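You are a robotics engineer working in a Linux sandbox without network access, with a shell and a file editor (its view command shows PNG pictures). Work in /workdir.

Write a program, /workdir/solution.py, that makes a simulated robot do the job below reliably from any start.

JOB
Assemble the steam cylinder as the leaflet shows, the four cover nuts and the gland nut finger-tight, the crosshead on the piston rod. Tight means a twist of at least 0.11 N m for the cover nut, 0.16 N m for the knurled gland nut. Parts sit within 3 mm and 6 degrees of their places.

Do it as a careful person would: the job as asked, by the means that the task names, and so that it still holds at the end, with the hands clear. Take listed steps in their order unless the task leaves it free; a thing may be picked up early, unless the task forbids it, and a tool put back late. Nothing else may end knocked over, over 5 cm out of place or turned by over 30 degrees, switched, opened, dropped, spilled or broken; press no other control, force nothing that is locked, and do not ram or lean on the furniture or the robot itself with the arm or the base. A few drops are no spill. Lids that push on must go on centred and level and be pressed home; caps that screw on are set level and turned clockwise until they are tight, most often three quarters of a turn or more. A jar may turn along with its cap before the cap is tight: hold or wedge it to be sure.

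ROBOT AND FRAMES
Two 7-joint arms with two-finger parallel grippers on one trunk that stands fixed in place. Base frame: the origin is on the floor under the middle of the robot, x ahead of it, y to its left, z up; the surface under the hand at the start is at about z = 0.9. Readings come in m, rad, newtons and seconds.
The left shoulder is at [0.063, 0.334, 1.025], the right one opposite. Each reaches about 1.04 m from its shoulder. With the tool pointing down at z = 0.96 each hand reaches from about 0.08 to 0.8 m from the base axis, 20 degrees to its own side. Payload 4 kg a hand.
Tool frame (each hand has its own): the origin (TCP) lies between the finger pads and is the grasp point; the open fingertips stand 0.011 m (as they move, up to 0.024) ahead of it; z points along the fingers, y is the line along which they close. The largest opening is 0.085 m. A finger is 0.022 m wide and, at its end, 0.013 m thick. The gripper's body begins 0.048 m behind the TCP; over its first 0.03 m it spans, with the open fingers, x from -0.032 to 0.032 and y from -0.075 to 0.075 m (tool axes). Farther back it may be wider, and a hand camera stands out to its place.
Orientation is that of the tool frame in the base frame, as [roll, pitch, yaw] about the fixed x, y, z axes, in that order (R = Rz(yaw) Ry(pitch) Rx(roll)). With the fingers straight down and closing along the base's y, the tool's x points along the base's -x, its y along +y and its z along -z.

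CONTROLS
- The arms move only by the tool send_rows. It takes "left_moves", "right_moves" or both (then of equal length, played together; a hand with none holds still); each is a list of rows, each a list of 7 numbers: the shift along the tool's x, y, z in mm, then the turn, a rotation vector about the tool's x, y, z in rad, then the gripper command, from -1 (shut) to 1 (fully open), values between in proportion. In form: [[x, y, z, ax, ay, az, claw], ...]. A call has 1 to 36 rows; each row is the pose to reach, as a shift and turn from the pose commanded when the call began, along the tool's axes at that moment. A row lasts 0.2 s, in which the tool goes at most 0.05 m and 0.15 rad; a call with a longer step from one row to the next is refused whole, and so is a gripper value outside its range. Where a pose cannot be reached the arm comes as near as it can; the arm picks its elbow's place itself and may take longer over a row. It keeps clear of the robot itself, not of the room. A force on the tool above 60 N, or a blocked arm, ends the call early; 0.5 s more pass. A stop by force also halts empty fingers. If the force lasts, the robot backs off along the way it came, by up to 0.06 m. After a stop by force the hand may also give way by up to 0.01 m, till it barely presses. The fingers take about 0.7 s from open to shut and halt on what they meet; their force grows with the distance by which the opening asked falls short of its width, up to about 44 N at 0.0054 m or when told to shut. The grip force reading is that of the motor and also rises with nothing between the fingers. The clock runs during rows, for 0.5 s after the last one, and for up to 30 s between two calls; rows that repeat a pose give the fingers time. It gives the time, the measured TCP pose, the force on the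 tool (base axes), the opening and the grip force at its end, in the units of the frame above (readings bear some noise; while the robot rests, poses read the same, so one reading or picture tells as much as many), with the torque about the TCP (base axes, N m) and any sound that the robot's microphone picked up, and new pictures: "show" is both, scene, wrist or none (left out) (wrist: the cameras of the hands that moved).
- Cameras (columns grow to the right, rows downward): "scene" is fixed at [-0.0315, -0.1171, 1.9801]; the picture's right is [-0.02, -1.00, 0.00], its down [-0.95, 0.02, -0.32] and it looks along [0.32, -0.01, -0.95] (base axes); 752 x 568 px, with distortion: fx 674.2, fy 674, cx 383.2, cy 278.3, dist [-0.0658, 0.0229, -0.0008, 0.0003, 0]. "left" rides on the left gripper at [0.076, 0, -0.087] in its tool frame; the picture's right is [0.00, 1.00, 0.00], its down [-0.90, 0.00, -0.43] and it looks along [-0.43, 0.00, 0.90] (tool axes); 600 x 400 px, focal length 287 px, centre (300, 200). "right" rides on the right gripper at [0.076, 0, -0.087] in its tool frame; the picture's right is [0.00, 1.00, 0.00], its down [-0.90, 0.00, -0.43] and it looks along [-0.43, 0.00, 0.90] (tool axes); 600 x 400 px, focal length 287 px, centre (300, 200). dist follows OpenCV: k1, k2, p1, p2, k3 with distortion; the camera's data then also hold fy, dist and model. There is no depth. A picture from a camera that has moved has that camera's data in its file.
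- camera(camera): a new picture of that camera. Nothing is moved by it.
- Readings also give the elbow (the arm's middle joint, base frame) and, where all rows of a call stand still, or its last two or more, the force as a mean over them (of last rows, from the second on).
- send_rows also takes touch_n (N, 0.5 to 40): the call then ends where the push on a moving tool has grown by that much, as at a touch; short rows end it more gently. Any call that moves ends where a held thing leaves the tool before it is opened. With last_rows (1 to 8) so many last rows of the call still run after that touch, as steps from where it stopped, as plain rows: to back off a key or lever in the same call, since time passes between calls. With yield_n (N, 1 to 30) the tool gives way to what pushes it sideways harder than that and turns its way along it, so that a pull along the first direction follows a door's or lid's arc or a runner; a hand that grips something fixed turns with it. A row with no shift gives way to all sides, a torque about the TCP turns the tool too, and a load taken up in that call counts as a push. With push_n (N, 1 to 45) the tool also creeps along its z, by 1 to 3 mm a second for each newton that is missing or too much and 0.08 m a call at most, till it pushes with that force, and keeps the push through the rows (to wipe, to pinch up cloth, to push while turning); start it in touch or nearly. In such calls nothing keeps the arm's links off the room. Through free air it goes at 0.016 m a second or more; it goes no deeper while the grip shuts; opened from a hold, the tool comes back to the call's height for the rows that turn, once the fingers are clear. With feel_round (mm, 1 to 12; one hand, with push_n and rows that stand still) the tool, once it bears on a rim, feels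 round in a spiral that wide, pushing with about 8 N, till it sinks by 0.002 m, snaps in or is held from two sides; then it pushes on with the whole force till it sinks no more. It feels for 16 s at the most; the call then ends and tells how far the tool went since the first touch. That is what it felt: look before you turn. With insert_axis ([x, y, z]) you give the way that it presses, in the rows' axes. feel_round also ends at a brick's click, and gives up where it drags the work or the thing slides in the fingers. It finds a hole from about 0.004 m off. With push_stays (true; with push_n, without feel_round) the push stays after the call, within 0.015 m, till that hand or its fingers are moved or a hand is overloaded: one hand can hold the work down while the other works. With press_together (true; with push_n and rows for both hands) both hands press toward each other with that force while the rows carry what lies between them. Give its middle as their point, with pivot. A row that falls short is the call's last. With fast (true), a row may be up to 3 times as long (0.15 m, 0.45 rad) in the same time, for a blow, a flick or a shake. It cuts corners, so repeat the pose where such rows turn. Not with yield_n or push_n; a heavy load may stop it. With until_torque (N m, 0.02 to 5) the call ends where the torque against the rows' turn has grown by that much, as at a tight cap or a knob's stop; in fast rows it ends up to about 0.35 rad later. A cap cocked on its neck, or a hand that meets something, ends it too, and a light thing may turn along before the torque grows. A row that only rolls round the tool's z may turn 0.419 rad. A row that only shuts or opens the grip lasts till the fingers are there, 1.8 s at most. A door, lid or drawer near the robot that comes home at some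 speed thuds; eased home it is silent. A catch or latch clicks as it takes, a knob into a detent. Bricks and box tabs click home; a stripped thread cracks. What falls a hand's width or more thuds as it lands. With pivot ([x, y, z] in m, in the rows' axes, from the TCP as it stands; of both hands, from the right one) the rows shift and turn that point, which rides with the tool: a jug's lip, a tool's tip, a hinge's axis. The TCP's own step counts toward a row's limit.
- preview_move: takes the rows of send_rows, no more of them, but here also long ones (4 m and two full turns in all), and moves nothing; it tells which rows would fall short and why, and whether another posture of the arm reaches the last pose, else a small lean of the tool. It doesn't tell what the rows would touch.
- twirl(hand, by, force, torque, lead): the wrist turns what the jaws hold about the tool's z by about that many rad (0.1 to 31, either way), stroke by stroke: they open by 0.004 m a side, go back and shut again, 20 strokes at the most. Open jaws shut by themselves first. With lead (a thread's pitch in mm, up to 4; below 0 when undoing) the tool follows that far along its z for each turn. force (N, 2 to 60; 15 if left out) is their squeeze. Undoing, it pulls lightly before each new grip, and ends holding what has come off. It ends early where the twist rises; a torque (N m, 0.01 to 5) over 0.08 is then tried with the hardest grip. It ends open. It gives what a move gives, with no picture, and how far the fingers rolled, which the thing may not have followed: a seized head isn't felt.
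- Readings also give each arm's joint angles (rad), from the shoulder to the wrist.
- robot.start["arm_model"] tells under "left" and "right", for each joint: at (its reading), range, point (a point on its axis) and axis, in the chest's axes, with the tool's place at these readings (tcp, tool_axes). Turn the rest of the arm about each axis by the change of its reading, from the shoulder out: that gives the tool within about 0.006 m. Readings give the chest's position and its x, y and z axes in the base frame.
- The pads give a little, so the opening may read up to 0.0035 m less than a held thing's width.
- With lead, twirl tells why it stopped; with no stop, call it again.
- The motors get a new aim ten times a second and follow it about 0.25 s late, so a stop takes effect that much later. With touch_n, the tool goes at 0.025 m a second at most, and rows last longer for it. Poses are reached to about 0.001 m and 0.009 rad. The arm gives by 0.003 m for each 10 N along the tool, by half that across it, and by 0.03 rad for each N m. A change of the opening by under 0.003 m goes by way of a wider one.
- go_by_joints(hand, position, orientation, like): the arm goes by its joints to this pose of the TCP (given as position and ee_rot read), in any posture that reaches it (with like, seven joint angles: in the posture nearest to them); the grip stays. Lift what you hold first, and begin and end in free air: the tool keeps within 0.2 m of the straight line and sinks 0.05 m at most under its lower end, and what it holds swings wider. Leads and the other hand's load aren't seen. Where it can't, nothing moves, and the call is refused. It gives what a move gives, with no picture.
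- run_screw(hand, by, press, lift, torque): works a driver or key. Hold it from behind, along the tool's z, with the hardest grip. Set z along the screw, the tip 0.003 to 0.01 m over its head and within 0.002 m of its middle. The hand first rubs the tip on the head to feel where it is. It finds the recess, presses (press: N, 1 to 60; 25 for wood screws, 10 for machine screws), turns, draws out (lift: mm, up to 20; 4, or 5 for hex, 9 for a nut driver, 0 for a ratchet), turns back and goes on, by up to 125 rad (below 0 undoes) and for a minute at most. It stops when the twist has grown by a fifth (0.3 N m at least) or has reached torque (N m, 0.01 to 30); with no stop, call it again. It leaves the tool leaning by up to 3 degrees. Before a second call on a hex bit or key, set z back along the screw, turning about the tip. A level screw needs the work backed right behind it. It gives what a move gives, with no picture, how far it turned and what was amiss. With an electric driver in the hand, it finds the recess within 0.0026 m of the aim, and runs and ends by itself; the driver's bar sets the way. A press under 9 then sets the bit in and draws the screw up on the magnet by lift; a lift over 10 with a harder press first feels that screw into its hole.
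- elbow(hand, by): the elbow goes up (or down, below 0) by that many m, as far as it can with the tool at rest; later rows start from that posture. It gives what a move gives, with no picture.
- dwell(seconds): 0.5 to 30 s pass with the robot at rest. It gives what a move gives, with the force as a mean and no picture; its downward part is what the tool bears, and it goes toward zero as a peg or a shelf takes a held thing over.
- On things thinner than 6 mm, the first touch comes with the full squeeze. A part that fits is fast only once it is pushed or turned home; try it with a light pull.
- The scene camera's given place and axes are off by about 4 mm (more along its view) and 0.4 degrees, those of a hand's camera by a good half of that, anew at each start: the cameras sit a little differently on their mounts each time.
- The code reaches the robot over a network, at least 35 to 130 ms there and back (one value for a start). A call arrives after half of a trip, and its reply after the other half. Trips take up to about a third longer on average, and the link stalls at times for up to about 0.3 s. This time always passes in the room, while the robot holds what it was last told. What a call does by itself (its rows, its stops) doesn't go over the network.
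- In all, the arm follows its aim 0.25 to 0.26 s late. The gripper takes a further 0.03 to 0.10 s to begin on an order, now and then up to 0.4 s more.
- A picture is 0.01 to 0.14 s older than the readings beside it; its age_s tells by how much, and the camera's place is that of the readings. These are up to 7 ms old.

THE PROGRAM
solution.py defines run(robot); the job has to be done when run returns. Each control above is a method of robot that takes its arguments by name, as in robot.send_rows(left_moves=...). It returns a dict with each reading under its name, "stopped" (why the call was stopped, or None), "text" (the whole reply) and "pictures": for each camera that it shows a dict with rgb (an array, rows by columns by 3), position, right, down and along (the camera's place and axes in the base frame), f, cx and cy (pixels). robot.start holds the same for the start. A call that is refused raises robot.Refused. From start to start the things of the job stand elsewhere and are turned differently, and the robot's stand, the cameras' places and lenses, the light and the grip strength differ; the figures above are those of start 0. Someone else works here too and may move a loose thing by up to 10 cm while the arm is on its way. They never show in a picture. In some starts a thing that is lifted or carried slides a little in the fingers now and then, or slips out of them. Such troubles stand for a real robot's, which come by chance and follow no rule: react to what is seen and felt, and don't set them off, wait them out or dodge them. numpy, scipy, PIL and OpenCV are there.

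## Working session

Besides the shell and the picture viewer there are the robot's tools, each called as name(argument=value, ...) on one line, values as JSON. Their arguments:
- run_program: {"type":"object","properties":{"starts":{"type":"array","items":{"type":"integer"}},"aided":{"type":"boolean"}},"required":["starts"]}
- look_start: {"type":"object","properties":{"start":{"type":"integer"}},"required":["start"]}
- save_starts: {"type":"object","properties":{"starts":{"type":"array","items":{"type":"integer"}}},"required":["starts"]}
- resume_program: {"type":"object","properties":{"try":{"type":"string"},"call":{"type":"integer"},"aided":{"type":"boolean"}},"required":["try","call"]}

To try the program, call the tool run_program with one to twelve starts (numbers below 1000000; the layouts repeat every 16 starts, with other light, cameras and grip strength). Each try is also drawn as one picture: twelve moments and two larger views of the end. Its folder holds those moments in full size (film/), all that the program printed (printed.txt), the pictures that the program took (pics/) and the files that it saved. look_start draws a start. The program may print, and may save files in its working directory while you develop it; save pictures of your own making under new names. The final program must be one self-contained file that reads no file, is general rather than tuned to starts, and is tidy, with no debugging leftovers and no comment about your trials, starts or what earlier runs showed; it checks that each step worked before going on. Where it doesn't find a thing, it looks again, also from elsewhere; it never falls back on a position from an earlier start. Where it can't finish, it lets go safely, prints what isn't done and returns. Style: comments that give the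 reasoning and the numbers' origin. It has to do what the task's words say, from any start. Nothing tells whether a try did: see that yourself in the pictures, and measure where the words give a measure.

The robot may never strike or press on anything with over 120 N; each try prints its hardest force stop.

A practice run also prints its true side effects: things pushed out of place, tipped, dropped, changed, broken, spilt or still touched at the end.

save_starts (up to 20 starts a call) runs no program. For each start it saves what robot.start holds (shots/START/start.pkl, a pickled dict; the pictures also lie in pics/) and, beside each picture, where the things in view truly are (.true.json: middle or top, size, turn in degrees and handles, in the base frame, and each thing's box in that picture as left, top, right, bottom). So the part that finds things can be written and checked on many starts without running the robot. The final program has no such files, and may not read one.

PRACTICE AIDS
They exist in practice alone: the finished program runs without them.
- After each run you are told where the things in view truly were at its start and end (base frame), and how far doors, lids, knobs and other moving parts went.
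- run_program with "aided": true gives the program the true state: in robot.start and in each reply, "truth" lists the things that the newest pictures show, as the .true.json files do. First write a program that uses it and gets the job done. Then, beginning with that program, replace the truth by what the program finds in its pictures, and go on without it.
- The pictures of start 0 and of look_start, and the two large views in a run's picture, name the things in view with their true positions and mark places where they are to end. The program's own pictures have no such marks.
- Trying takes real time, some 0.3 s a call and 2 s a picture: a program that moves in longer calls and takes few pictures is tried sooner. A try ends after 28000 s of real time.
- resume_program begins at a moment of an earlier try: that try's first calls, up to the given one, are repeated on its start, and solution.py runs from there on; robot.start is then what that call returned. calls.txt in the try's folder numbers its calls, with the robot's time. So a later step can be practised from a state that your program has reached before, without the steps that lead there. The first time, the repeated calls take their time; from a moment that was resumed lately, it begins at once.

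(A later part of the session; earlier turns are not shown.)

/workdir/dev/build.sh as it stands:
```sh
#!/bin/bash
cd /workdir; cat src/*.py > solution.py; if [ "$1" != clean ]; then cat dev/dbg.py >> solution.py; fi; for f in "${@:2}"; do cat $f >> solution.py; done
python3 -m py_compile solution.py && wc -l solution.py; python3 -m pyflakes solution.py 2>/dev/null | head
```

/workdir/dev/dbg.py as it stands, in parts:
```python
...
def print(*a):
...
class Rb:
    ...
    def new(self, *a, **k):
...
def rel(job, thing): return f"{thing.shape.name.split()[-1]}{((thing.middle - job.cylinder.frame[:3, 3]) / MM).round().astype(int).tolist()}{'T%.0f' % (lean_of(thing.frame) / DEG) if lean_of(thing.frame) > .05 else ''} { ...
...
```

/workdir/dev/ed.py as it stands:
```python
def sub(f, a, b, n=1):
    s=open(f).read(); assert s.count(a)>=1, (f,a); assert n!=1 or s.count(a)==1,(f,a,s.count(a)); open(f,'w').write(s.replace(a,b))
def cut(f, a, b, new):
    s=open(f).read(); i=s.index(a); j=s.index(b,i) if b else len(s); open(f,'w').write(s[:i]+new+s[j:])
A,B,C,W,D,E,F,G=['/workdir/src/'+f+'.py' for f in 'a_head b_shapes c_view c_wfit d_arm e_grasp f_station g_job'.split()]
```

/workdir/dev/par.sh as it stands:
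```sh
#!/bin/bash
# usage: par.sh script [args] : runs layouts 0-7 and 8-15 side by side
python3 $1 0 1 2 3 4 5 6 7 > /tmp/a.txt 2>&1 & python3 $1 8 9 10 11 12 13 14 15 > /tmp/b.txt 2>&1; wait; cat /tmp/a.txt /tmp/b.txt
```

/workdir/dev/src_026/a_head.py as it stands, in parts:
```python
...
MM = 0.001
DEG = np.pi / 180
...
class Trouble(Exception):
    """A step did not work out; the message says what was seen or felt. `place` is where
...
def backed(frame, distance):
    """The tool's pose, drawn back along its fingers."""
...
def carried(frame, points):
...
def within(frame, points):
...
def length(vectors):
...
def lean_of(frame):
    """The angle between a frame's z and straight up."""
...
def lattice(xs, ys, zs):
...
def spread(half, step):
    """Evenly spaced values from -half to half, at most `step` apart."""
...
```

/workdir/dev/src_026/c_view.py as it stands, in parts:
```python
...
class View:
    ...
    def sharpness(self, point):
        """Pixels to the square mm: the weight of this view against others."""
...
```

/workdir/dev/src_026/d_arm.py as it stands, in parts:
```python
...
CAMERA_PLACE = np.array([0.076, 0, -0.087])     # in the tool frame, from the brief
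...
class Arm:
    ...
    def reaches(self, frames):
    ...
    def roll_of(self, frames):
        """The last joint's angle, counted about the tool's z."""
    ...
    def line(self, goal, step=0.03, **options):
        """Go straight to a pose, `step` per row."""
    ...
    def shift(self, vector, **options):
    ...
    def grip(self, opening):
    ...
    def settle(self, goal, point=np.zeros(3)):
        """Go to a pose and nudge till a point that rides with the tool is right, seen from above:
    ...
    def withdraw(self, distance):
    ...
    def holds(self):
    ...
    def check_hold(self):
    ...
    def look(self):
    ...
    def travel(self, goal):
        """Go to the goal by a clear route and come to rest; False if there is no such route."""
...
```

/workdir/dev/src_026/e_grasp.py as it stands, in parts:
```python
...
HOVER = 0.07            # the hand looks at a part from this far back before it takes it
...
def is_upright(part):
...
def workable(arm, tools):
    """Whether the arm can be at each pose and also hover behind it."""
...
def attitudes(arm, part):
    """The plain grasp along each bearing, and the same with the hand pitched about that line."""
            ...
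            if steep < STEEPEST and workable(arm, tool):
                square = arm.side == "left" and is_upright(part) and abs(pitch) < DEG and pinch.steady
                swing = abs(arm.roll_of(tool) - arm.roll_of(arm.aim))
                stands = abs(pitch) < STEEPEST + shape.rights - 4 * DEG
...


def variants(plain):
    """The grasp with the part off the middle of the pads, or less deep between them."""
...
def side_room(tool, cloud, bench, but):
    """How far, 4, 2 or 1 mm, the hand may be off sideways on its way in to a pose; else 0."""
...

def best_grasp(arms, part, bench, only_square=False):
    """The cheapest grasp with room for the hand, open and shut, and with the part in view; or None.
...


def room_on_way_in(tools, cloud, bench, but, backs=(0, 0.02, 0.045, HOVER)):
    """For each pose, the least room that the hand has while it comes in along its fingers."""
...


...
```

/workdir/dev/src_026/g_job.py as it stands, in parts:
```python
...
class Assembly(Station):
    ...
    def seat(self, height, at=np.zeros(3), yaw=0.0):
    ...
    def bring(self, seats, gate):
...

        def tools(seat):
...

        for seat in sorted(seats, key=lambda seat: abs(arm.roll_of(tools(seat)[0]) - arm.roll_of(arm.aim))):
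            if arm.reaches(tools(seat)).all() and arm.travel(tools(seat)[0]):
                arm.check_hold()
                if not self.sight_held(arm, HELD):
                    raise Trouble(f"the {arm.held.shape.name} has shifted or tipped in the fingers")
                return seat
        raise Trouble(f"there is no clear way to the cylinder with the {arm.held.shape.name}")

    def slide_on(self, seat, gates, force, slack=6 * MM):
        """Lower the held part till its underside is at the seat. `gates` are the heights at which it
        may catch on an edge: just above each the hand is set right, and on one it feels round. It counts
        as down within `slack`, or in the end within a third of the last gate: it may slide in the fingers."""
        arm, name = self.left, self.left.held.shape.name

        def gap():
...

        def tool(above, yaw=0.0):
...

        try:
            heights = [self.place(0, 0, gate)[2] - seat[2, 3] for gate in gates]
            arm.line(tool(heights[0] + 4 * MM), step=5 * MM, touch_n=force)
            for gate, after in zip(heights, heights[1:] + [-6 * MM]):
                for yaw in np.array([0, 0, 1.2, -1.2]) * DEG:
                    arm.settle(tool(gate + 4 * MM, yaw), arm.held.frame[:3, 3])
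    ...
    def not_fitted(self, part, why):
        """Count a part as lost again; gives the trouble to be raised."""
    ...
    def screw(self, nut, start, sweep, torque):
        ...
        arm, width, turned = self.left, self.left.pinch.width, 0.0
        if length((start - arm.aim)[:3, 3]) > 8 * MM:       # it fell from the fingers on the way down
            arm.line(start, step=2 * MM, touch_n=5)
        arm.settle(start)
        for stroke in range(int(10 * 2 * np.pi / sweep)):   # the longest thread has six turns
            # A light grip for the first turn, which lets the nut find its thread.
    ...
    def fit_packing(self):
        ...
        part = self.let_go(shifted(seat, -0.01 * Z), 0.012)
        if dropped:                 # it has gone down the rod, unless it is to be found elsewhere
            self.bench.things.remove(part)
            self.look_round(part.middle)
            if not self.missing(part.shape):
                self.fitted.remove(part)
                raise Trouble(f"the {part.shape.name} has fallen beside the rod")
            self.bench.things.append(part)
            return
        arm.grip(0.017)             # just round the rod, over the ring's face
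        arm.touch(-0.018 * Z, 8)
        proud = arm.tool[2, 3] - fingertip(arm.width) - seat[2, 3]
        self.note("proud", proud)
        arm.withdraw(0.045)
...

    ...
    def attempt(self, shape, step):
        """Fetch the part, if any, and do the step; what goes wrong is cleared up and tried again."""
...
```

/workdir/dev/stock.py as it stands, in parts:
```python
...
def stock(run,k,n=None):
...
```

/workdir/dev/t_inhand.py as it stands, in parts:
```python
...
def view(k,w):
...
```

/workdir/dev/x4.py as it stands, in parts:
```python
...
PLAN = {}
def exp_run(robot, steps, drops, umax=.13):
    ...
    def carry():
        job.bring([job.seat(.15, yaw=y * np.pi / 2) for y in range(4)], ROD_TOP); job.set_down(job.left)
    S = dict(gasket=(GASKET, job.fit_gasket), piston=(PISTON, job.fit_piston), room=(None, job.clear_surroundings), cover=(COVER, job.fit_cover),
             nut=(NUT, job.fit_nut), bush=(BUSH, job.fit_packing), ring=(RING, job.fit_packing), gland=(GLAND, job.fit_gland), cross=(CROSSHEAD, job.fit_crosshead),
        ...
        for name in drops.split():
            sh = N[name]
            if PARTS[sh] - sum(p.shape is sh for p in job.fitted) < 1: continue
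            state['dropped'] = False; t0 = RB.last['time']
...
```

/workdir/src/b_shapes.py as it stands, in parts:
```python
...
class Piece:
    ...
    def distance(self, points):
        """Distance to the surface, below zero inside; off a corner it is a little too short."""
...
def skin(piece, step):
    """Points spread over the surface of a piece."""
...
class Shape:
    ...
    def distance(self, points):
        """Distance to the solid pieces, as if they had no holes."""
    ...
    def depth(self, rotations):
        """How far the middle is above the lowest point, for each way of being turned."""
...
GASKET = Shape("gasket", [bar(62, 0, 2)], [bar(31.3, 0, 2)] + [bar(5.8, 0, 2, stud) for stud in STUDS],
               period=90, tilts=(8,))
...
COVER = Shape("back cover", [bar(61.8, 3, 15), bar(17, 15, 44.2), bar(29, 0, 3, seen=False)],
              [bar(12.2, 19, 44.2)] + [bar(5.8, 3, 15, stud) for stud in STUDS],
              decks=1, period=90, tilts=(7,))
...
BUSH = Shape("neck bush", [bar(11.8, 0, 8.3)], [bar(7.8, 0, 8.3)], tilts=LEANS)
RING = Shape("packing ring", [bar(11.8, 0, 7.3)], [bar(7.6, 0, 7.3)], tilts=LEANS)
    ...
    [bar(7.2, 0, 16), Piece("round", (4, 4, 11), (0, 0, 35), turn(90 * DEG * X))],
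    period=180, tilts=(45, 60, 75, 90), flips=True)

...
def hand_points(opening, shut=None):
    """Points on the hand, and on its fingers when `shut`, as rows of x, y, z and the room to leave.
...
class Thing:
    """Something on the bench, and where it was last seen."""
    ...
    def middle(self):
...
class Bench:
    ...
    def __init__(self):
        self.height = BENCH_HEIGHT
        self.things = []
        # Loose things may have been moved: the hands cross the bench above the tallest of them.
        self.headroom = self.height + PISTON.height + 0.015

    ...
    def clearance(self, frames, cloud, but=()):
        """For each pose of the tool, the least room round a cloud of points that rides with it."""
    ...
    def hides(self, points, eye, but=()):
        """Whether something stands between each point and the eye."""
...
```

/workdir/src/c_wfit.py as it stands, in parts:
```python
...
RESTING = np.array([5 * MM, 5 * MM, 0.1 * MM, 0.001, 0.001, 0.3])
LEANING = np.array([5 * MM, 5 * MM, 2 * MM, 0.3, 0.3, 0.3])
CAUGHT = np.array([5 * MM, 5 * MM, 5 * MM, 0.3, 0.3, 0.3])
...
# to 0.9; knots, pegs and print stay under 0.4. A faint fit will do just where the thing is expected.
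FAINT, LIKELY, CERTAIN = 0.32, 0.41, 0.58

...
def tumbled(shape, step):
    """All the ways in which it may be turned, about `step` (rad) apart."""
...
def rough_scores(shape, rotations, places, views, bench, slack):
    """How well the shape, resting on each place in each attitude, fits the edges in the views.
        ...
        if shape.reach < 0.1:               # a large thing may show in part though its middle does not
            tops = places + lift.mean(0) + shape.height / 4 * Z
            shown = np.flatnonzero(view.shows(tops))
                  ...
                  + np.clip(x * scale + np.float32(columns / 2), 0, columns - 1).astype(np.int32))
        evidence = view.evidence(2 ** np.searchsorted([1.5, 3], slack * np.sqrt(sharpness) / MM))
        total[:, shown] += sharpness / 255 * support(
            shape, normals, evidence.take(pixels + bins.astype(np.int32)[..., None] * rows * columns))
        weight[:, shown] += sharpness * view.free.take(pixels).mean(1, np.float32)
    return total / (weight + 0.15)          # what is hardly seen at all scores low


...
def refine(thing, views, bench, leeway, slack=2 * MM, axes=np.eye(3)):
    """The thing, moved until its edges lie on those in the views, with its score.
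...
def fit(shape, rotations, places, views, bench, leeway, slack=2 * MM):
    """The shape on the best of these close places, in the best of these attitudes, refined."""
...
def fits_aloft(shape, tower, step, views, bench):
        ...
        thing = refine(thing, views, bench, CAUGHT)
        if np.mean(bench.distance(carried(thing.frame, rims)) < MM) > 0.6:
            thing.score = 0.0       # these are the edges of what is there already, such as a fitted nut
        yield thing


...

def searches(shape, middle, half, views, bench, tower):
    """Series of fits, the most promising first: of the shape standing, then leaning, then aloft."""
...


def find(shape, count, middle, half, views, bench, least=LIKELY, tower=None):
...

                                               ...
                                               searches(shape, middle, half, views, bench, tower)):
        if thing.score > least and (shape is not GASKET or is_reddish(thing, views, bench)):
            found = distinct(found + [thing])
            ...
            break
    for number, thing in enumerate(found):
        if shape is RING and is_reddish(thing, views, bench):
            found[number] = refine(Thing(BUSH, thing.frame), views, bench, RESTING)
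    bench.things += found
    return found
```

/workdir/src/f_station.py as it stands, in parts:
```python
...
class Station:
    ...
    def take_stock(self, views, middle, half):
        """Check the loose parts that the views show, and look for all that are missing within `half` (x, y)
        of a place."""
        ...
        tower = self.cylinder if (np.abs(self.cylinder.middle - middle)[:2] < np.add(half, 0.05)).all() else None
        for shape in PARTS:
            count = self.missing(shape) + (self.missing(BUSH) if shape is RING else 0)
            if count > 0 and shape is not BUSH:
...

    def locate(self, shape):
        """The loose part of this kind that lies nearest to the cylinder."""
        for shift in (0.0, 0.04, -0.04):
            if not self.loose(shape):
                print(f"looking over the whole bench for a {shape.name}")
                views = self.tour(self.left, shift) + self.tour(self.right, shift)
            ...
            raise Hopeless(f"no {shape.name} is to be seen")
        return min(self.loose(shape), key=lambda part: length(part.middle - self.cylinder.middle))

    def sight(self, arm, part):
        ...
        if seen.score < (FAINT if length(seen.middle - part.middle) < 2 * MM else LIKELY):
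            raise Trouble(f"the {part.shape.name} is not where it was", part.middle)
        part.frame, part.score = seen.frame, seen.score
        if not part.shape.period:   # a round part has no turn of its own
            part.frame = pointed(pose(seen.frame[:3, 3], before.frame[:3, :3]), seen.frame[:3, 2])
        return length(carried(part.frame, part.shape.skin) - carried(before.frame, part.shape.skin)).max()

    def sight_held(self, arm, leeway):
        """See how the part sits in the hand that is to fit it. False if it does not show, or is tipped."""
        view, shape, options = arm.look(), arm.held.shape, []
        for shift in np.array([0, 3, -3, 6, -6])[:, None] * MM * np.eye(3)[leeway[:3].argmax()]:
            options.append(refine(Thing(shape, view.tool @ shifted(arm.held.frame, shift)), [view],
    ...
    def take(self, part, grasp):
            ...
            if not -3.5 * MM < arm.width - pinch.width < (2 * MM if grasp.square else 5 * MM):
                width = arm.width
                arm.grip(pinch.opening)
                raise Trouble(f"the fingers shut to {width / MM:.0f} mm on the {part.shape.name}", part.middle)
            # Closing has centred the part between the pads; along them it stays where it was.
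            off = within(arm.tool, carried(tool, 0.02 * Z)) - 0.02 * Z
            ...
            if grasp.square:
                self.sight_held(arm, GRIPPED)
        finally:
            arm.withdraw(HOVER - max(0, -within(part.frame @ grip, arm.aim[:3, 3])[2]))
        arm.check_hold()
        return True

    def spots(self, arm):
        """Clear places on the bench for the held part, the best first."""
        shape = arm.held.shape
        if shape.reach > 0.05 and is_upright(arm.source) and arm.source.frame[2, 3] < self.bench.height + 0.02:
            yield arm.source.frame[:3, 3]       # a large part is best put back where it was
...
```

View /workdir/v/m.png

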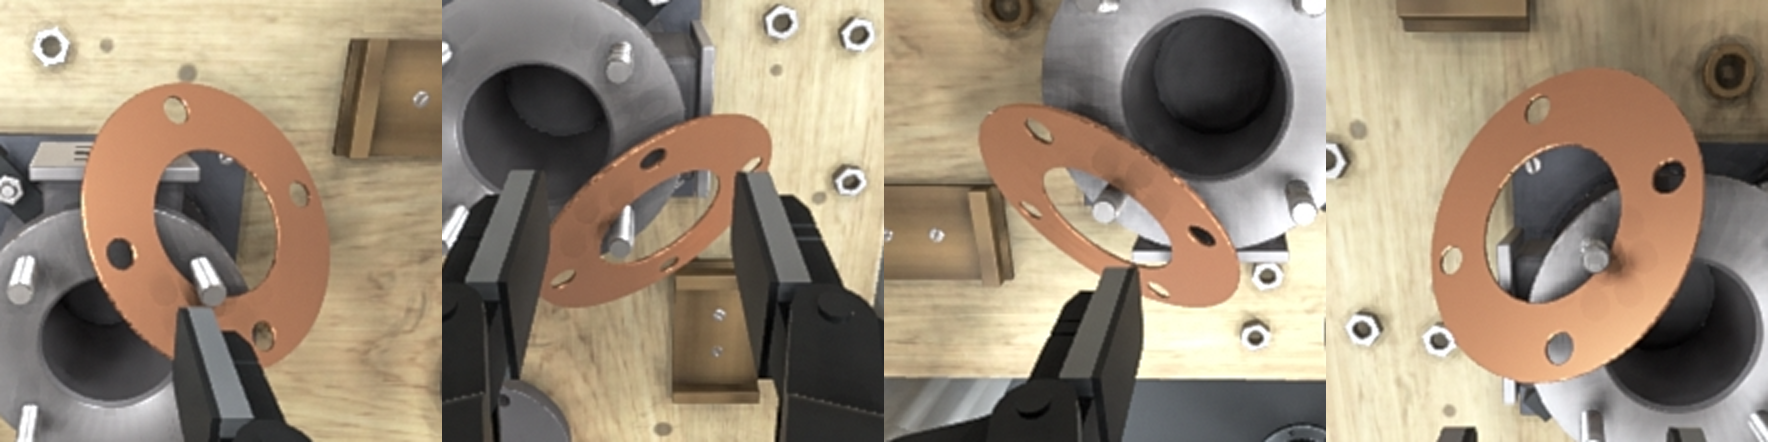

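```bash
cd /workdir; cat > /tmp/t1.py <<'EOF'
exec(open('/workdir/dev/stock.py').read())
j,V,args=stock('023_start104',25); b=j.bench
c=j.cylinder.frame[:3,3]+[-.053,.044,.09]
R=tumbled(GASKET,7*DEG); print(len(R), len(tumbled(GASKET,14*DEG)))
t=fit(GASKET,R,c-.0415*Z+lattice(*[spread(.004,.002)]*3),V,b,CAUGHT,3*MM); t=refine(t,V,b,CAUGHT); print(rel(j,t),t.score,t.shown)
pl=t.middle-GASKET.depth(t.frame[:3,:3])*Z
print(rough_scores(GASKET,t.frame[None,:3,:3],pl[None],V,b,6*MM), [v.sharpness(c) for v in V])
R=tumbled(GASKET,14*DEG)
P=pl+lattice(*[spread(.0153,.0102)]*3)
for sl in (6,12): print(rough_scores(GASKET,R,P,V,b,sl*MM).max())
EOF
sed -i 's/np.searchsorted(\[1.5, 3\], /np.searchsorted([1.5, 3, 6], /' src/c_wfit.py; time python3 /tmp/t1.py
```

```text
5980 931
gasket[-52, 43, 89]T42 0.7316692397746098 4.886242495419519
[[0.]] [np.float32(1.38497), np.float32(1.1897584), np.float32(1.3228267), np.float32(1.568539)]
0.3306448
0.33431876
real	0m9.694s
user	0m8.863s
sys	0m0.819s
```

```bash
cd /workdir; cat > /tmp/e.py <<'EOF'
exec(open('/workdir/dev/ed.py').read())
sub(W,"tops = places + lift.mean(0) + shape.height / 4 * Z","tops = places + 1.5 * lift.mean(0)")
sub(B,"period=180, tilts=(45, 60, 75, 90)","period=180, tilts=(20, 45, 60, 75, 90)")
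sub(B,'''        self.things = []
        # Loose''','''        self.things = []
        self.blanks = []        # where a part seemed to lie, but was not there when the hand came
        # Loose''')
sub(W,'''        if thing.score > least and (shape''','''        thing.score -= 0.1 * sum(length(thing.middle - blank) < 6 * MM for blank in bench.blanks)
        if thing.score > least and (shape''')
cut(F,'''        """Check the loose parts that the views show''','''        for shape in PARTS:
            count''','''        """Within `half` (x, y) of a place, check the known parts and look for all that are missing."""
        def inside(thing, margin=0.0):
            return (np.abs(thing.middle - middle)[:2] < np.add(half, margin)).all()

        for part in filter(inside, self.loose()):
            seen = refine(part, views, self.bench, RESTING if is_upright(part) else LEANING)
            if seen.shown > 0.8 and seen.score < max(part.score - 0.15, FAINT):
                self.bench.things.remove(part)
        tower = self.cylinder if inside(self.cylinder, 0.05) else None
''')
sub(F,'''            raise Trouble(f"the {part.shape.name} is not where it was", part.middle)''','''            self.bench.blanks.append(part.middle)
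            raise Trouble(f"the {part.shape.name} is not where it was", part.middle)''')
sub(F,'''                width = arm.width
                arm.grip(pinch.opening)
''','''                width = arm.width
                self.bench.blanks += [part.middle] * (width < 5 * MM)
                arm.grip(pinch.opening)
''')
EOF
python3 /tmp/e.py
(timeout 570 python3 dev/t_replay.py 023_start104:25 026_start13 > /tmp/a.txt 2>&1 &  timeout 570 python3 dev/t_replay.py 026_start2 026_start9 > /tmp/b.txt 2>&1; wait); cat /tmp/a.txt /tmp/b.txt | sed 's/UNSEEN [a-z ]*\[[-0-9]*, [-0-9]*, -[0-9]*\] T[0-9]*//g' | cut -c1-230
```

```text
start104 25 4 42s bush[32, 107, 4]T0 0.49 ok(T0 0.7) gone ['bush[32, 106, 4]T0!'] UNSEEN copper gasket[-53, 44, 90] T42
start13 31 4 1s nut[71, -93, 4]T0 0.74 ok(T0 1.8)
start13 38 4 7s nut[-68, 133, 8]T94 0.45 GHOST UNSEEN cover nut[10, 59, 201] T37 UNSEEN cover nut[42, 41, 200] T37 UNSEEN cover nut[60, 74, 201] T37 UNSEEN cover nut[28, 92, 201] T37
start13 42 4 1s nut[82, -9, 9]T42 0.59 ok(T42 0.8)
start13 61 4 1s nut[-18, -87, 4]T0 0.74 ok(T180 1.1)
start13 73 4 1s nut[-86, -53, 4]T0 0.75 ok(T180 0.6)
start13 79 4 1s ring[-99, -19, 4]T0 0.86 ok(T0 1.4)|nut[-86, -54, 4]T0 0.74 ok(T180 0.5) gone ['ring[-139, -63, 4]T0']
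start13 83 4 1s ring[-99, -19, 4]T0 0.86 GHOST|nut[-114, -59, 4]T0 0.74 GHOST
start13 105 4 1s nut[-100, 14, 4]T0 0.72 ok(T180 1.2)
start13 117 4 1s nut[-97, -84, 4]T0 0.72 ok(T180 1.1)
start13 137 4 7s nut[47, 18, 121]T91 0.68 ok(T90 1.5)
start13 207 4 7s ring[-31, -203, 4]T14 0.74 ok(T0 0.9)|nut[36, 35, 123]T16 0.48 GHOST UNSEEN cover nut[46, 17, 121] T90
start13 213 4 1s ring[-32, -217, 4]T0 0.83 ok(T0 1.4) UNSEEN cover nut[46, 17, 121] T90
start13 220 4 1s nut[47, 19, 121]T90 0.65 ok(T90 1.6)
start13 357 4 3s nut[-18, 42, 127]T20 0.77 ok(T20 1.4)|nut[47, 18, 121]T90 0.73 ok(T90 1.5)
start13 370 13 17s nut[-18, 41, 128]T19 0.71 ok(T20 0.8)|nut[47, 18, 121]T89 0.73 ok(T90 1.6)
start13 403 4 3s nut[-18, 41, 127]T20 0.76 ok(T20 1.3)|nut[-123, -108, 4]T0 0.73 ok(T0 1.0)|nut[47, 18, 122]T93 0.70 ok(T90 1.5)
start13 415 4 3s nut[-18, 42, 127]T19 0.74 ok(T20 1.1)|crosshead[-162, 157, 12]T89 0.68 ok(T90 2.2)|nut[47, 18, 121]T93 0.72 ok(T90 1.4)
start13 426 4 5s nut[-17, 41, 127]T20 0.50 ok(T20 1.5)|crosshead[-163, 155, 13]T89 0.64 ok(T90 0.9) UNSEEN cover nut[46, 17, 121] T90
MB 396
start2 48 4 1s nut[-52, 61, 14]T0 0.61 ok(T0 0.9)
start2 60 4 1s ring[-17, 92, 4]T0 0.72 ok(T0 1.1)
start2 72 4 9s  UNSEEN cover nut[-31, 231, 4] T180
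start2 78 4 7s  UNSEEN cover nut[-31, 231, 4] T180
start2 88 4 10s nut[-9, 50, 120]T0 0.72 ok(T0 1.1) UNSEEN cover nut[-31, 231, 4] T180
start2 95 4 1s nut[-33, 231, 4]T0 0.64 ok(T180 1.3)
start2 102 4 1s nut[-122, -115, 8]T13 0.60 ok(T26 1.4)
start2 114 4 1s bush[-55, -26, 117]T0 0.77 ok(T0 0.6)
start2 124 4 1s nut[-5, -157, 4]T0 0.65 ok(T180 0.8)
start2 134 4 19s  
start2 147 13 21s crosshead[-107, 205, 27]T16 0.43 GHOST 
start2 173 13 21s   
start2 180 4 14s nut[-31, -6, 117]T0 0.65 ok(T180 1.1) 
start2 192 4 16s ring[-22, -53, 117]T0 0.73 ok(T0 1.1) 
start2 202 4 13s nut[-126, -9, 7]T0 0.74 ok(T0 1.2) 
start9 40 4 2s cover[129, 342, 22]T0 0.69 ok(T0 0.8)
start9 53 4 1s ring[-54, 95, 4]T0 0.74 ok(T0 1.8)
start9 65 4 1s nut[-8, -142, 4]T0 0.69 ok(T180 1.3)
start9 77 4 7s nut[-27, -20, 121]T90 0.48 ok(T90 1.2)
start9 106 4 1s nut[125, 100, 4]T0 0.65 ok(T0 1.5)
start9 116 4 1s nut[-5, -108, 8]T0 0.71 ok(T0 1.6)
start9 128 4 8s bush[-47, 206, 4]T0 0.67 ok(T180 1.5) UNSEEN cover nut[-36, -233, 8] T28
start9 137 4 8s  UNSEEN cover nut[-36, -233, 8] T28
start9 164 4 1s nut[33, -65, 14]T0 0.67 ok(T0 1.0)
start9 168 4 1s nut[-44, -96, 4]T0 0.67 ok(T180 0.9)
start9 180 4 18s   
start9 193 13 33s crosshead[-107, 203, 36]T15 0.41 GHOST|nut[-35, -233, 8]T22 0.50 ok(T28 1.1) gone ['nut[-35, -235, 7]T27!']  
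start9 206 13 18s  
start9 226 4 12s nut[-11, -41, 117]T0 0.58 ok(T180 1.6) 
start9 236 4 24s ring[12, 30, 117]T0 0.67 GHOST|nut[125, 100, 4]T0 0.57 GHOST
start9 246 4 16s ring[77, 145, 4]T0 0.71 ok(T180 0.8)|nut[31, 50, 117]T0 0.59 ok(T180 1.2) gone ['ring[72, 145, 4]T0!'] 
start9 256 4 18s nut[-1, -10, 156]T48 0.65 ok(T50 1.7) 
start9 274 13 23s   UNSEEN knurled gland nut[-3, -9, 156] T50
start9 307 4 16s nut[-165, 124, 4]T0 0.59 ok(T0 1.5)  UNSEEN knurled gland nut[-3, -9, 156] T50
MB 467
```

```bash
cd /workdir; cat > /tmp/t1.py <<'EOF'
exec(open('/workdir/dev/stock.py').read())
j,V,args=stock('023_start104',25); b=j.bench
c=j.cylinder.frame[:3,3]+[-.053,.044,.09]
shape,step,tower,bench,views=GASKET,10.2*MM,j.cylinder,b,V
half, angle = 0.06 + shape.reach / 2, 1.5 * step / shape.half.max()
places = carried(tower.frame, lattice(spread(half, step), spread(half, step), np.arange(0.1 - 0.7 * shape.reach, 0.16, step)))
gaps = bench.distance(places, near=shape.reach)
places = places[(gaps > -shape.half[0] / 2) & (gaps < 0.7 * shape.reach)]
R=tumbled(shape,angle)
for z in np.unique(places[:,2].round(4)):
    P=places[(abs(places[:,2]-z)<1e-3)]
    s=np.vstack([rough_scores(shape,r,P,V,b,.6*step) for r in np.array_split(R,8)]); a,p=np.unravel_index(s.argmax(),s.shape)
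    print(((P[p]-tower.frame[:3,3])/MM).round(),lean_of(R[a])/DEG,s.max())
EOF
time python3 /tmp/t1.py
```

```text
[ 94. 104.  39.] 77.14285714285714 0.4219098
[ 94. 104.  39.] 77.14285714285714 0.4219098
[ 94. 104.  49.] 77.14285714285712 0.37601513
[ 94. 104.  49.] 77.14285714285712 0.37601513
[ 84. 104.  59.] 77.14285714285712 0.38103607
[ 84. 104.  59.] 77.14285714285712 0.38103607
[ 74. 104.  69.] 77.14285714285714 0.41921717
[ 74. 104.  69.] 77.14285714285714 0.41921717
[ 84. 104.  79.] 77.14285714285712 0.40586394
[ 84. 104.  79.] 77.14285714285712 0.40586394
[74. 94. 90.] 77.14285714285712 0.42297864
[74. 94. 90.] 77.14285714285712 0.42297864
[ 15. 104. 100.] 77.14285714285714 0.5087647
[ 15. 104. 100.] 77.14285714285714 0.5087647
[104.  15. 110.] 64.28571428571428 0.6211596
[104.  15. 110.] 64.28571428571428 0.6211596
[ 94.  15. 120.] 64.28571428571428 0.6831082
[ 94.  15. 120.] 64.28571428571428 0.6831082
[ 74.   5. 130.] 77.14285714285714 0.6003648
[ 74.   5. 130.] 77.14285714285714 0.6003648
[ 15.  84. 141.] 77.14285714285714 0.5973617
[ 15.  84. 141.] 77.14285714285714 0.5973617
[ 64. -15. 151.] 64.28571428571428 0.8216457
[ 64. -15. 151.] 64.28571428571428 0.8216457
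real	0m36.023s
user	0m35.549s
sys	0m0.337s
```

```bash
cd /workdir; cat > /tmp/e.py <<'EOF'
exec(open('/workdir/dev/ed.py').read())
cut(W,'''    half, angle = 0.06 + shape.reach''','''    rims = ''','''    half, angle = 0.06 + shape.reach / 5, 1.5 * step / shape.half.max()
    places = lattice(spread(half, step), spread(half, step), np.arange(0.1 - 0.7 * shape.reach, 0.16, step))
    places = carried(tower.frame, places[length(places[:, :2]) < half])
    gaps = bench.distance(places)
    places = places[(gaps > -shape.half[0] / 2) & (gaps < min(0.7 * shape.reach, 0.02))]
''')
sub(W,'''        if np.mean(bench.distance(carried(thing.frame, rims)) < MM) > 0.6:
            thing.score = 0.0       # these are the edges of what is there already, such as a fitted nut
''','''        # Studs and holes lend edges to any fit up here; and one that lies in a fitted part is that part.
        thing.score -= 0.1 + (np.mean(bench.distance(carried(thing.frame, rims)) < MM) > 0.6)
''')
sub(W,'''        weight[:, shown] += sharpness * view.free.take(pixels).mean(1, np.float32)
''','''        share = view.free.take(pixels).mean(1, np.float32)
        weight[:, shown] += sharpness * (share if shape.reach > 0.1 else np.sqrt(share))
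''')
EOF
python3 /tmp/e.py
(timeout 570 python3 dev/t_replay.py 023_start104:25,38 026_start13:207,357 026_start9:256 026_start11:121,243 > /tmp/a.txt 2>&1 &  python3 dev/t_all.py 2 9 4 15 7 0 > /tmp/b.txt 2>&1; wait); cat /tmp/a.txt /tmp/b.txt | sed 's/UNSEEN [a-z ]*\[[-0-9]*, [-0-9]*, -[0-9]*\] T[0-9]*//g' | cut -c1-230
```

```text
start104 25 4 28s gasket[-52, 43, 90]T42 0.63 ok(T42 0.8)|bush[32, 107, 4]T0 0.49 ok(T0 0.7) gone ['bush[32, 106, 4]T0!']
start104 38 13 48s  UNSEEN copper gasket[-53, 44, 90] T42
start13 207 4 9s ring[-31, -203, 4]T14 0.74 ok(T0 0.9)|nut[47, 18, 122]T89 0.54 ok(T90 1.4)
start13 357 4 3s nut[-18, 42, 127]T20 0.77 ok(T20 1.4)|nut[47, 18, 121]T90 0.73 ok(T90 1.5)
start9 256 4 25s nut[-1, -10, 156]T48 0.54 ok(T50 1.7) 
start11 121 4 1s nut[-6, -88, 4]T0 0.72 ok(T0 0.4)
start11 243 13 18s crosshead[192, 232, 30]T18 0.59 ok(T19 0.6)|bush[228, 219, 4]T0 0.45 GHOST gone ['bush[-80, -120, 10]T71'] UNSEEN packing ring[229, 218, 4] T180 
MB 422
 2 | 0.80 | 0.65 | 0.64 | 0.73 | 0.56 | 0.79 0.76 0.72 | 0.68 0.67 0.58 0.47 53 426
 9 | 0.76 | 0.59 | 0.51 | 0.74 | 0.66 | 0.73 0.70 0.65 | 0.64 0.63 0.54 0.53 51 434
 4 | 0.85 | 0.71 | 0.57 | 0.73 | 0.72 | 0.90 0.86 0.79 | 0.73 0.70 0.67 0.66 20 434
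15 | 0.85 | 0.73 | 0.69 | 0.73 | 0.60 | 0.82 0.82 0.78 | 0.74 0.72 0.70 0.69 24 434
 7 | 0.84 | 0.70 | 0.66 | 0.72 | 0.63 | 0.84 0.82 0.72 | 0.73 0.64 0.58 0.57 43 434
 0 | 0.84 | 0.72 | 0.69 | 0.77 | 0.68 | 0.85 0.79 0.73 | 0.73 0.70 0.69 0.66 24 434
```

```bash
cd /workdir; grep -B5 -A8 "hand met" runs/026_start9/log.txt | cut -c1-220; sed -n '148,153p' runs/026_start9/calls.txt | cut -c1-300
```

```text
[303]    call 145 send_rows left {'touch_n': np.float64(3.7393463329184775)} row 15 TOUCH F [ 0.7 -0.1  0.3] at [529.4 382.  926.3]
[305] set down nut[72, 140, 4] 1.00
[305] take cover[129, 341, 22] 0.62 left cost 0.01 lean 0.01 cpu 59.43
[310] sight cover[129, 341, 22] 0.64 pic 36 moved 0.81 true-est [-1.2  0.5  0.1] tilt 0 dyaw 0 z 0.9
[313]    call 151 send_rows left {'touch_n': 6} row 12 TOUCH F [-0.5 -0.3  0.1] at [589.4 572.5 964.3]
[313] TROUBLE the hand met something on its way to the back cover pic 36 call 151
[336] stock 40 nut[122, 100, 4] 1.00 bush[7, 135, 4] 1.00 nut[72, 140, 4] 1.00 missing [] UNSEEN [] GHOST []
[336] take cover[129, 342, 22] 0.70 left cost 0.01 lean 0.01 cpu 61.39
[340] sight cover[129, 341, 22] 0.63 pic 41 moved 0.46 true-est [-1.   0.5  0.2] tilt 0 dyaw 0 z 0.9
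[343] sight cover[129, 342, 22] 0.65 pic 42 moved 0.58 true-est [-0.9  0.1  0.4] tilt 0 dyaw 0 z 0.9
[348] grip back cover 0.64 pic 43 d [-0.1 -0.8  0.4] turn [ 0.1 -0.   0.4] true-est [-0.8  0.8  1.6] tilt 0 dyaw -0 z 0.9 w 34.40
[350] took True 34.40
[354] grip back cover 0.61 pic 44 d [-0.9  0.1  4.3] turn [-0.1 -1.2  0.5] true-est [-0.5  0.6  0.7] tilt 1 dyaw 1 z 1.076 w 34.40
[361] slide gate 69.00 gap 31.66 F [ -1.5  -1.1 -10.8]
148 308.9 s send_rows
149 309.8 s send_rows
150 309.9 s camera
151 313.1 s send_rows
152 314.7 s send_rows
153 318.1 s send_rows
```

```bash
cd /workdir; cat > /tmp/e.py <<'EOF'
exec(open('/workdir/dev/ed.py').read())
sub(B,'''        # Loose things may''','''        self.mishaps = []       # tool poses at which a grasp has failed
        # Loose things may''')
cut(E,'''def best_grasp(''','''def room_on_way_in''','''def fits_round(grasp, part):
    """Whether the pads can close on their faces without the hand meeting the rest of the part."""
    hand = hand_points(grasp.pinch.width)[:, :3]
    gaps = part.distance(carried(grasp.tool, hand))
    return gaps[hand[:, 2] < -0.03].min() > 3 * MM and (part.shape is GASKET or gaps.min() > -1.5 * MM)


def best_grasp(arms, part, bench, only_square=False):
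    """The cheapest grasp with room for the hand, open and shut, and with the part in view; or None.
    A unit of cost is 15 degrees of pitch, 3 mm off the pads' middle or 1 mm less depth."""
    best = None
    plains = [plain for arm in arms for plain in attitudes(arm, part) if plain.square or not only_square]
    for plain, failed in itertools.product(plains, bench.mishaps):
        plain.cost += 3 * (length((failed - plain.tool)[:3, 3]) < 0.015
                           and np.abs(np.diag(failed[:3, :3].T @ plain.tool[:3, :3])).min() > np.cos(25 * DEG))
    for plain in sorted(plains, key=lambda plain: plain.cost):
        cloud = hand_points(plain.pinch.opening, plain.pinch.width)
        options = [grasp for grasp in variants(plain) if (grasp.square or not only_square)
                   and (best is None or grasp.cost < best.cost)]
        if not options or bench.clearance([backed(plain.tool, 4 * MM)], cloud, [part])[0] < -6 * MM:
            continue
        eye = carried(backed(plain.tool, HOVER), CAMERA_PLACE)
        hidden = bench.hides(carried(part.frame, part.shape.skin[::11]), eye, [part]).mean()
        for grasp in sorted(options, key=lambda grasp: grasp.cost):
            grasp.cost += 8 * hidden
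            if ((best is None or grasp.cost < best.cost) and workable(grasp.arm, grasp.tool)
                    and fits_round(grasp, part) and bench.clearance([grasp.tool], cloud, [part])[0] > 0.7 * MM):
                room = side_room(grasp.tool, cloud, bench, [part])
                grasp.cost += 8 * MM / room - 2 if room else np.inf
                if grasp.cost < (best.cost if best else np.inf):
                    best = grasp
    return best


''')
sub(F,'''        return min(self.loose(shape), key=lambda part: length(part.middle - self.cylinder.middle))''',
'''        return min(self.loose(shape), key=lambda part: (part.score < CERTAIN - 0.08,
                                                        length(part.middle - self.cylinder.middle)))''')
sub(F,'''"""The loose part of this kind that lies nearest to the cylinder."""''','''"""The loose part of this kind that lies nearest to the cylinder; those in doubt come last."""''')
sub(F,'''        part.frame, part.score = seen.frame, seen.score
''','''        part.frame, part.score = seen.frame, seen.score
        part.shape = by_colour(part, views, self.bench)
        if part.shape is not before.shape:
            return np.inf
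''')
sub(F,'''                self.bench.things.remove(part)
        tower =''','''                self.bench.things.remove(part)
            elif seen.score > CERTAIN:
                part.shape = by_colour(part, views, self.bench)
        tower =''')
sub(W,'''    for number, thing in enumerate(found):
        if shape is RING and is_reddish(thing, views, bench):
            found[number] = refine(Thing(BUSH, thing.frame), views, bench, RESTING)
''','''    for thing in found:
        thing.shape = by_colour(thing, views, bench)
''')
sub(W,'''def searches(''','''def by_colour(part, views, bench):
    """The part's shape; the neck bush and a packing ring differ only in colour and by 1 mm of height."""
    if part.shape in (BUSH, RING):
        return BUSH if is_reddish(part, views, bench) else RING
    return part.shape


def searches(''')
sub(F,'''                self.sight_held(arm, GRIPPED)
        finally:
            arm.withdraw(HOVER - max(0, -within(part.frame @ grip, arm.aim[:3, 3])[2]))
''','''                self.sight_held(arm, GRIPPED)
        except Trouble:
            self.bench.mishaps.append(grasp.tool)
            raise
        finally:
            if arm.held and part.middle[2] > self.bench.height + 0.08:      # it may hang on a stud or the rod
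                arm.shift(0.06 * Z, step=5 * MM, touch_n=20)
            else:
                arm.withdraw(HOVER - max(0, -within(part.frame @ grip, arm.aim[:3, 3])[2]))
''')
cut(G,'''        for seat in sorted(seats''','''    def slide_on''','''        for seat in sorted(seats, key=lambda seat: abs(arm.roll_of(tools(seat)[0]) - arm.roll_of(arm.aim))):
            try:
                if arm.reaches(tools(seat)).all() and arm.travel(tools(seat)[0]):
                    if not self.sight_held(arm, HELD):
                        raise Trouble(f"the {arm.held.shape.name} has shifted or tipped in the fingers")
                    return seat
            except Trouble:
                # Lost right above its seat, it may well have fallen into place, as the next check will show.
                if arm.holds() or length((arm.tool - tools(seat)[0])[:2, 3]) > 0.012:
                    raise
                return seat
        raise Trouble(f"there is no clear way to the cylinder with the {arm.held.shape.name}")

''')
sub(F,'''        view, shape, options = arm.look(), arm.held.shape, []
''','''        arm.check_hold()
        view, shape, options = arm.look(), arm.held.shape, []
''')
sub(G,'''        try:
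            heights = [self.place(0, 0, gate)[2] - seat[2, 3] for gate in gates]
''','''        heights = [self.place(0, 0, gate)[2] - seat[2, 3] for gate in gates]
        try:
            arm.check_hold()
''')
EOF
python3 /tmp/e.py; grep -n "def holds" -A8 src/d_arm.py
```

```text
135:    def holds(self):
136-        return abs(self.width - self.held_width) < 3.5 * MM
137-
138-    def check_hold(self):
139-        if not self.holds():
140-            raise Trouble(f"the {self.held.shape.name} has slipped out of the fingers")
141-
142-    def release(self):
143-        self.held = None
```

```bash
cd /workdir; cat > /tmp/e.py <<'EOF'
exec(open('/workdir/dev/ed.py').read())
sub(E,'''                square = arm.side == "left" and is_upright(part) and abs(pitch) < DEG and pinch.steady
''','''                square = (arm.side == "left" and abs(pitch) < DEG and pinch.steady
                          and (is_upright(part) or shape in (GASKET, COVER)))
''')
cut(F,'''    def locate(''','''        if not self.loose(shape):
            raise Hopeless''','''    def look_everywhere(self, shift=0.0):
        views = self.tour(self.left, shift) + self.tour(self.right, shift)
        self.take_stock(views, self.place(*WORK_AREA[0]), np.add(WORK_AREA[1], abs(shift)))

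    def locate(self, shape):
        """The loose part of this kind that lies nearest to the cylinder; those in doubt come last."""
        for shift in (0.0, 0.04, -0.04):
            if not self.loose(shape):
                print(f"looking over the whole bench for a {shape.name}")
                self.look_everywhere(shift)
''')
sub(F,"(part.score < CERTAIN - 0.08,","(part.score < CLEAR,")
sub(W,"FAINT, LIKELY, CERTAIN = 0.32, 0.41, 0.58","FAINT, LIKELY, CLEAR, CERTAIN = 0.32, 0.41, 0.5, 0.58")
cut(G,'''        if dropped:                 # it has gone''','''        arm.grip(0.017)''','''        if dropped:                 # it has gone down the rod, unless it is to be found elsewhere
            self.bench.things.remove(part)
            known = self.loose()
            for search in (lambda: self.look_round(part.middle), self.look_everywhere):
                search()
                if not self.missing(part.shape) and any(
                        new not in known and new.score > CLEAR for new in self.loose(part.shape)):
                    self.fitted.remove(part)
                    raise Trouble(f"the {part.shape.name} has fallen beside the rod")
            self.bench.things.append(part)
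            return
''')
sub(G,'''        if length((start - arm.aim)[:3, 3]) > 8 * MM:       # it fell from the fingers on the way down
            arm.line(start, step=2 * MM, touch_n=5)
        arm.settle(start)
''','''        # If it fell from the fingers on the way down, it may lie under them.
        if length((start - arm.aim)[:3, 3]) > 8 * MM and not arm.line(start, step=2 * MM, touch_n=5):
            arm.withdraw(0.06)
            raise self.not_fitted(nut, "has missed its thread")
        arm.settle(start)
''')
sub('/workdir/dev/x4.py','''            sh = N[name]
''','''            if name[0] == '+':
                job.attempt(*S[name[1:]]); print('done', name); continue
            real, name = name[-1] == '!', name.rstrip('!'); sh = N[name]
''')
sub('/workdir/dev/x4.py','''                job.set_down(job.left)
            try:''','''                S[name][1]() if real else job.set_down(job.left)
            try:''')
EOF
python3 /tmp/e.py
cat > dev/p.py <<'EOF'
PLAN.update({200+k: ('', 'gasket gasket! piston piston! +room cover cover!', .16) for k in range(8)})
EOF
dev/build.sh x dev/x4.py dev/p.py; time dev/par.sh dev/t_plan.py
```

```text
2140 solution.py
0 24 s 207 ring[17, -80, 10]T45 l11>ring[-8, 135, 4]T0 | nut[-129, -531, 4]T0 r8>nut[-88, 125, 4]T0 | nut[-70, -475, 7]T0 r8>nut[-88, 145, 7]T0 | crosshead[-45, -379, 27]T0 r8>crosshead[-83, 150, 27]T0
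1 22 s 174 nut[-114, 5, 4]T0 r8>nut[-128, -45, 4]T0 | bush[16, -103, 4]T0 l1>bush[127, 100, 4]T0 | crosshead[-133, -530, 27]T0 r8>crosshead[-88, -435, 27]T0
2 20 s 175 nut[13, -81, 9]T59 l14>nut[122, 100, 4]T0 | nut[-152, -505, 4]T0 r10>nut[-123, -75, 4]T0 | crosshead[-18, -182, 25]T57 l11>crosshead[147, 100, 27]T0
3 22 s 149 nut[92, -107, 4]T0 l11>nut[127, 100, 4]T0 | nut[-5, -110, 4]T0 l0>nut[-38, 130, 4]T0 | nut[-32, -305, 4]T0 l9>nut[127, 100, 4]T0
4 31 s 175 ring[22, -109, 4]T0 l0>ring[157, 105, 4]T0 | nut[-32, -280, 4]T0 l13>nut[-88, 125, 4]T0 | ring[-66, -421, 4]T0 r8>ring[-128, -70, 4]T0 | nut[-127, -459, 8]T0 r8>nut[-123, 115, 7]T0
5 29 s 225 nut[-67, 67, 14]T0 l9>nut[-88, 125, 4]T0 | nut[-32, -235, 4]T0 l10>nut[-38, 130, 4]T0 | nut[-68, -499, 4]T0 r8>nut[-88, 125, 4]T0 | ring[-43, -396, 4]T0 r8>ring[-88, 130, 4]T0 | nut[-139, -414, 7]T0 r8>nut[-88, 145, 7]T0 | crosshead[-61, -339, 35]T0 r8>crosshead[-113, 140, 27]T0
6 21 s 202 nut[-3, -73, 14]T0 l10>nut[-38, 130, 4]T0 | nut[-66, -517, 4]T0 r8>nut[-138, -10, 4]T0 | ring[-60, -446, 3]T0 r8>ring[-128, -70, 4]T0 | nut[-154, -417, 7]T0 r9>nut[-123, 115, 7]T0
7 21 s 149 nut[-25, -108, 4]T0 l1>nut[-38, 130, 4]T0 | bush[25, -73, 14]T0 l11>bush[132, 105, 4]T0 | nut[-100, -490, 7]T0 r8>nut[-88, -425, 7]T0
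8 24 s 230 bush[32, 107, 5]T0 l0>bush[32, 135, 4]T0 | nut[-80, -463, 4]T0 r8>nut[-88, 125, 4]T0 | ring[-106, -392, 4]T0 r8>ring[-88, 130, 4]T0 | ring[-31, -479, 4]T0 r8>ring[-88, 130, 4]T0 | nut[-140, -493, 7]T0 r8>nut[-88, 145, 7]T0
9 38 s 176 nut[19, -113, 4]T0 l0>nut[127, 100, 4]T0 | bush[-111, -24, 4]T0 l3>bush[-88, 130, 4]T0 | nut[-9, 72, 14]T0 l14>nut[-13, 135, 4]T0 | nut[-35, -233, 8]T23 l10>nut[127, 100, 4]T0 | nut[-34, -308, 4]T0 l12>nut[127, 100, 4]T0
10 33 s 174 nut[-68, -121, 9]T43 l13>nut[-88, 125, 4]T0 | nut[5, -111, 4]T0 l0>nut[37, 130, 4]T0 | nut[98, -1, 4]T0 l12>nut[127, 100, 4]T0 | nut[-148, -515, 4]T0 r8>nut[-128, -70, 4]T0
11 42 s 175 nut[78, -119, 4]T0 l13>nut[157, 105, 4]T0 | nut[89, -63, 4]T0 l11>nut[-13, 135, 4]T0 | bush[32, -71, 14]T0 DRAG None left  | nut[-128, -359, 10]T46 l15>nut[-88, 125, 4]T0 | nut[-124, -529, 7]T0 r8>nut[-63, -475, 7]T0
12 37 s 171 nut[62, -38, 14]T0 DRAG 22 left  | nut[-116, -522, 4]T0 r8>nut[-128, -70, 4]T0 | bush[-54, -423, 4]T0 r8>bush[-128, -70, 4]T0 | crosshead[-42, -490, 27]T0 r8>crosshead[-93, -425, 27]T0
13 30 s 167 nut[62, -81, 8]T45 DRAG None left  | nut[35, 67, 14]T0 DRAG None left  | nut[-93, -352, 12]T0 r8>nut[-88, 125, 4]T0 | nut[-89, -407, 7]T0 r8>nut[-88, 145, 7]T0 | crosshead[-95, -477, 27]T0 r8>crosshead[-88, 150, 27]T0
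14 25 s 167 ring[-57, -91, 4]T0 l7>ring[-88, 130, 4]T0 | nut[-97, -20, 4]T0 l10>nut[-23, 135, 4]T0 | nut[-89, -440, 7]T0 r8>nut[-88, -430, 7]T0 | crosshead[142, -92, 27]T0 l8>crosshead[147, 105, 27]T0
15 28 s 238 ring[-110, 22, 4]T0 l0>ring[-88, 130, 4]T0 | bush[28, -103, 4]T0 l0>bush[122, 105, 4]T0 | nut[-62, -445, 4]T0 r8>nut[-23, 135, 4]T0 | ring[152, -96, 4]T0 l8>ring[157, 105, 4]T0 | nut[-141, -490, 7]T0 r8>nut[-88, 145, 7]T0 | crosshead[-76, -393, 13]T90 r20>crosshead[-83, 150, 13]T90 | crosshead[-83, 150, 13]T90 l13>crosshead[-18, 165, 27]T0
real	4m18.169s
user	6m59.092s
sys	0m2.143s
```

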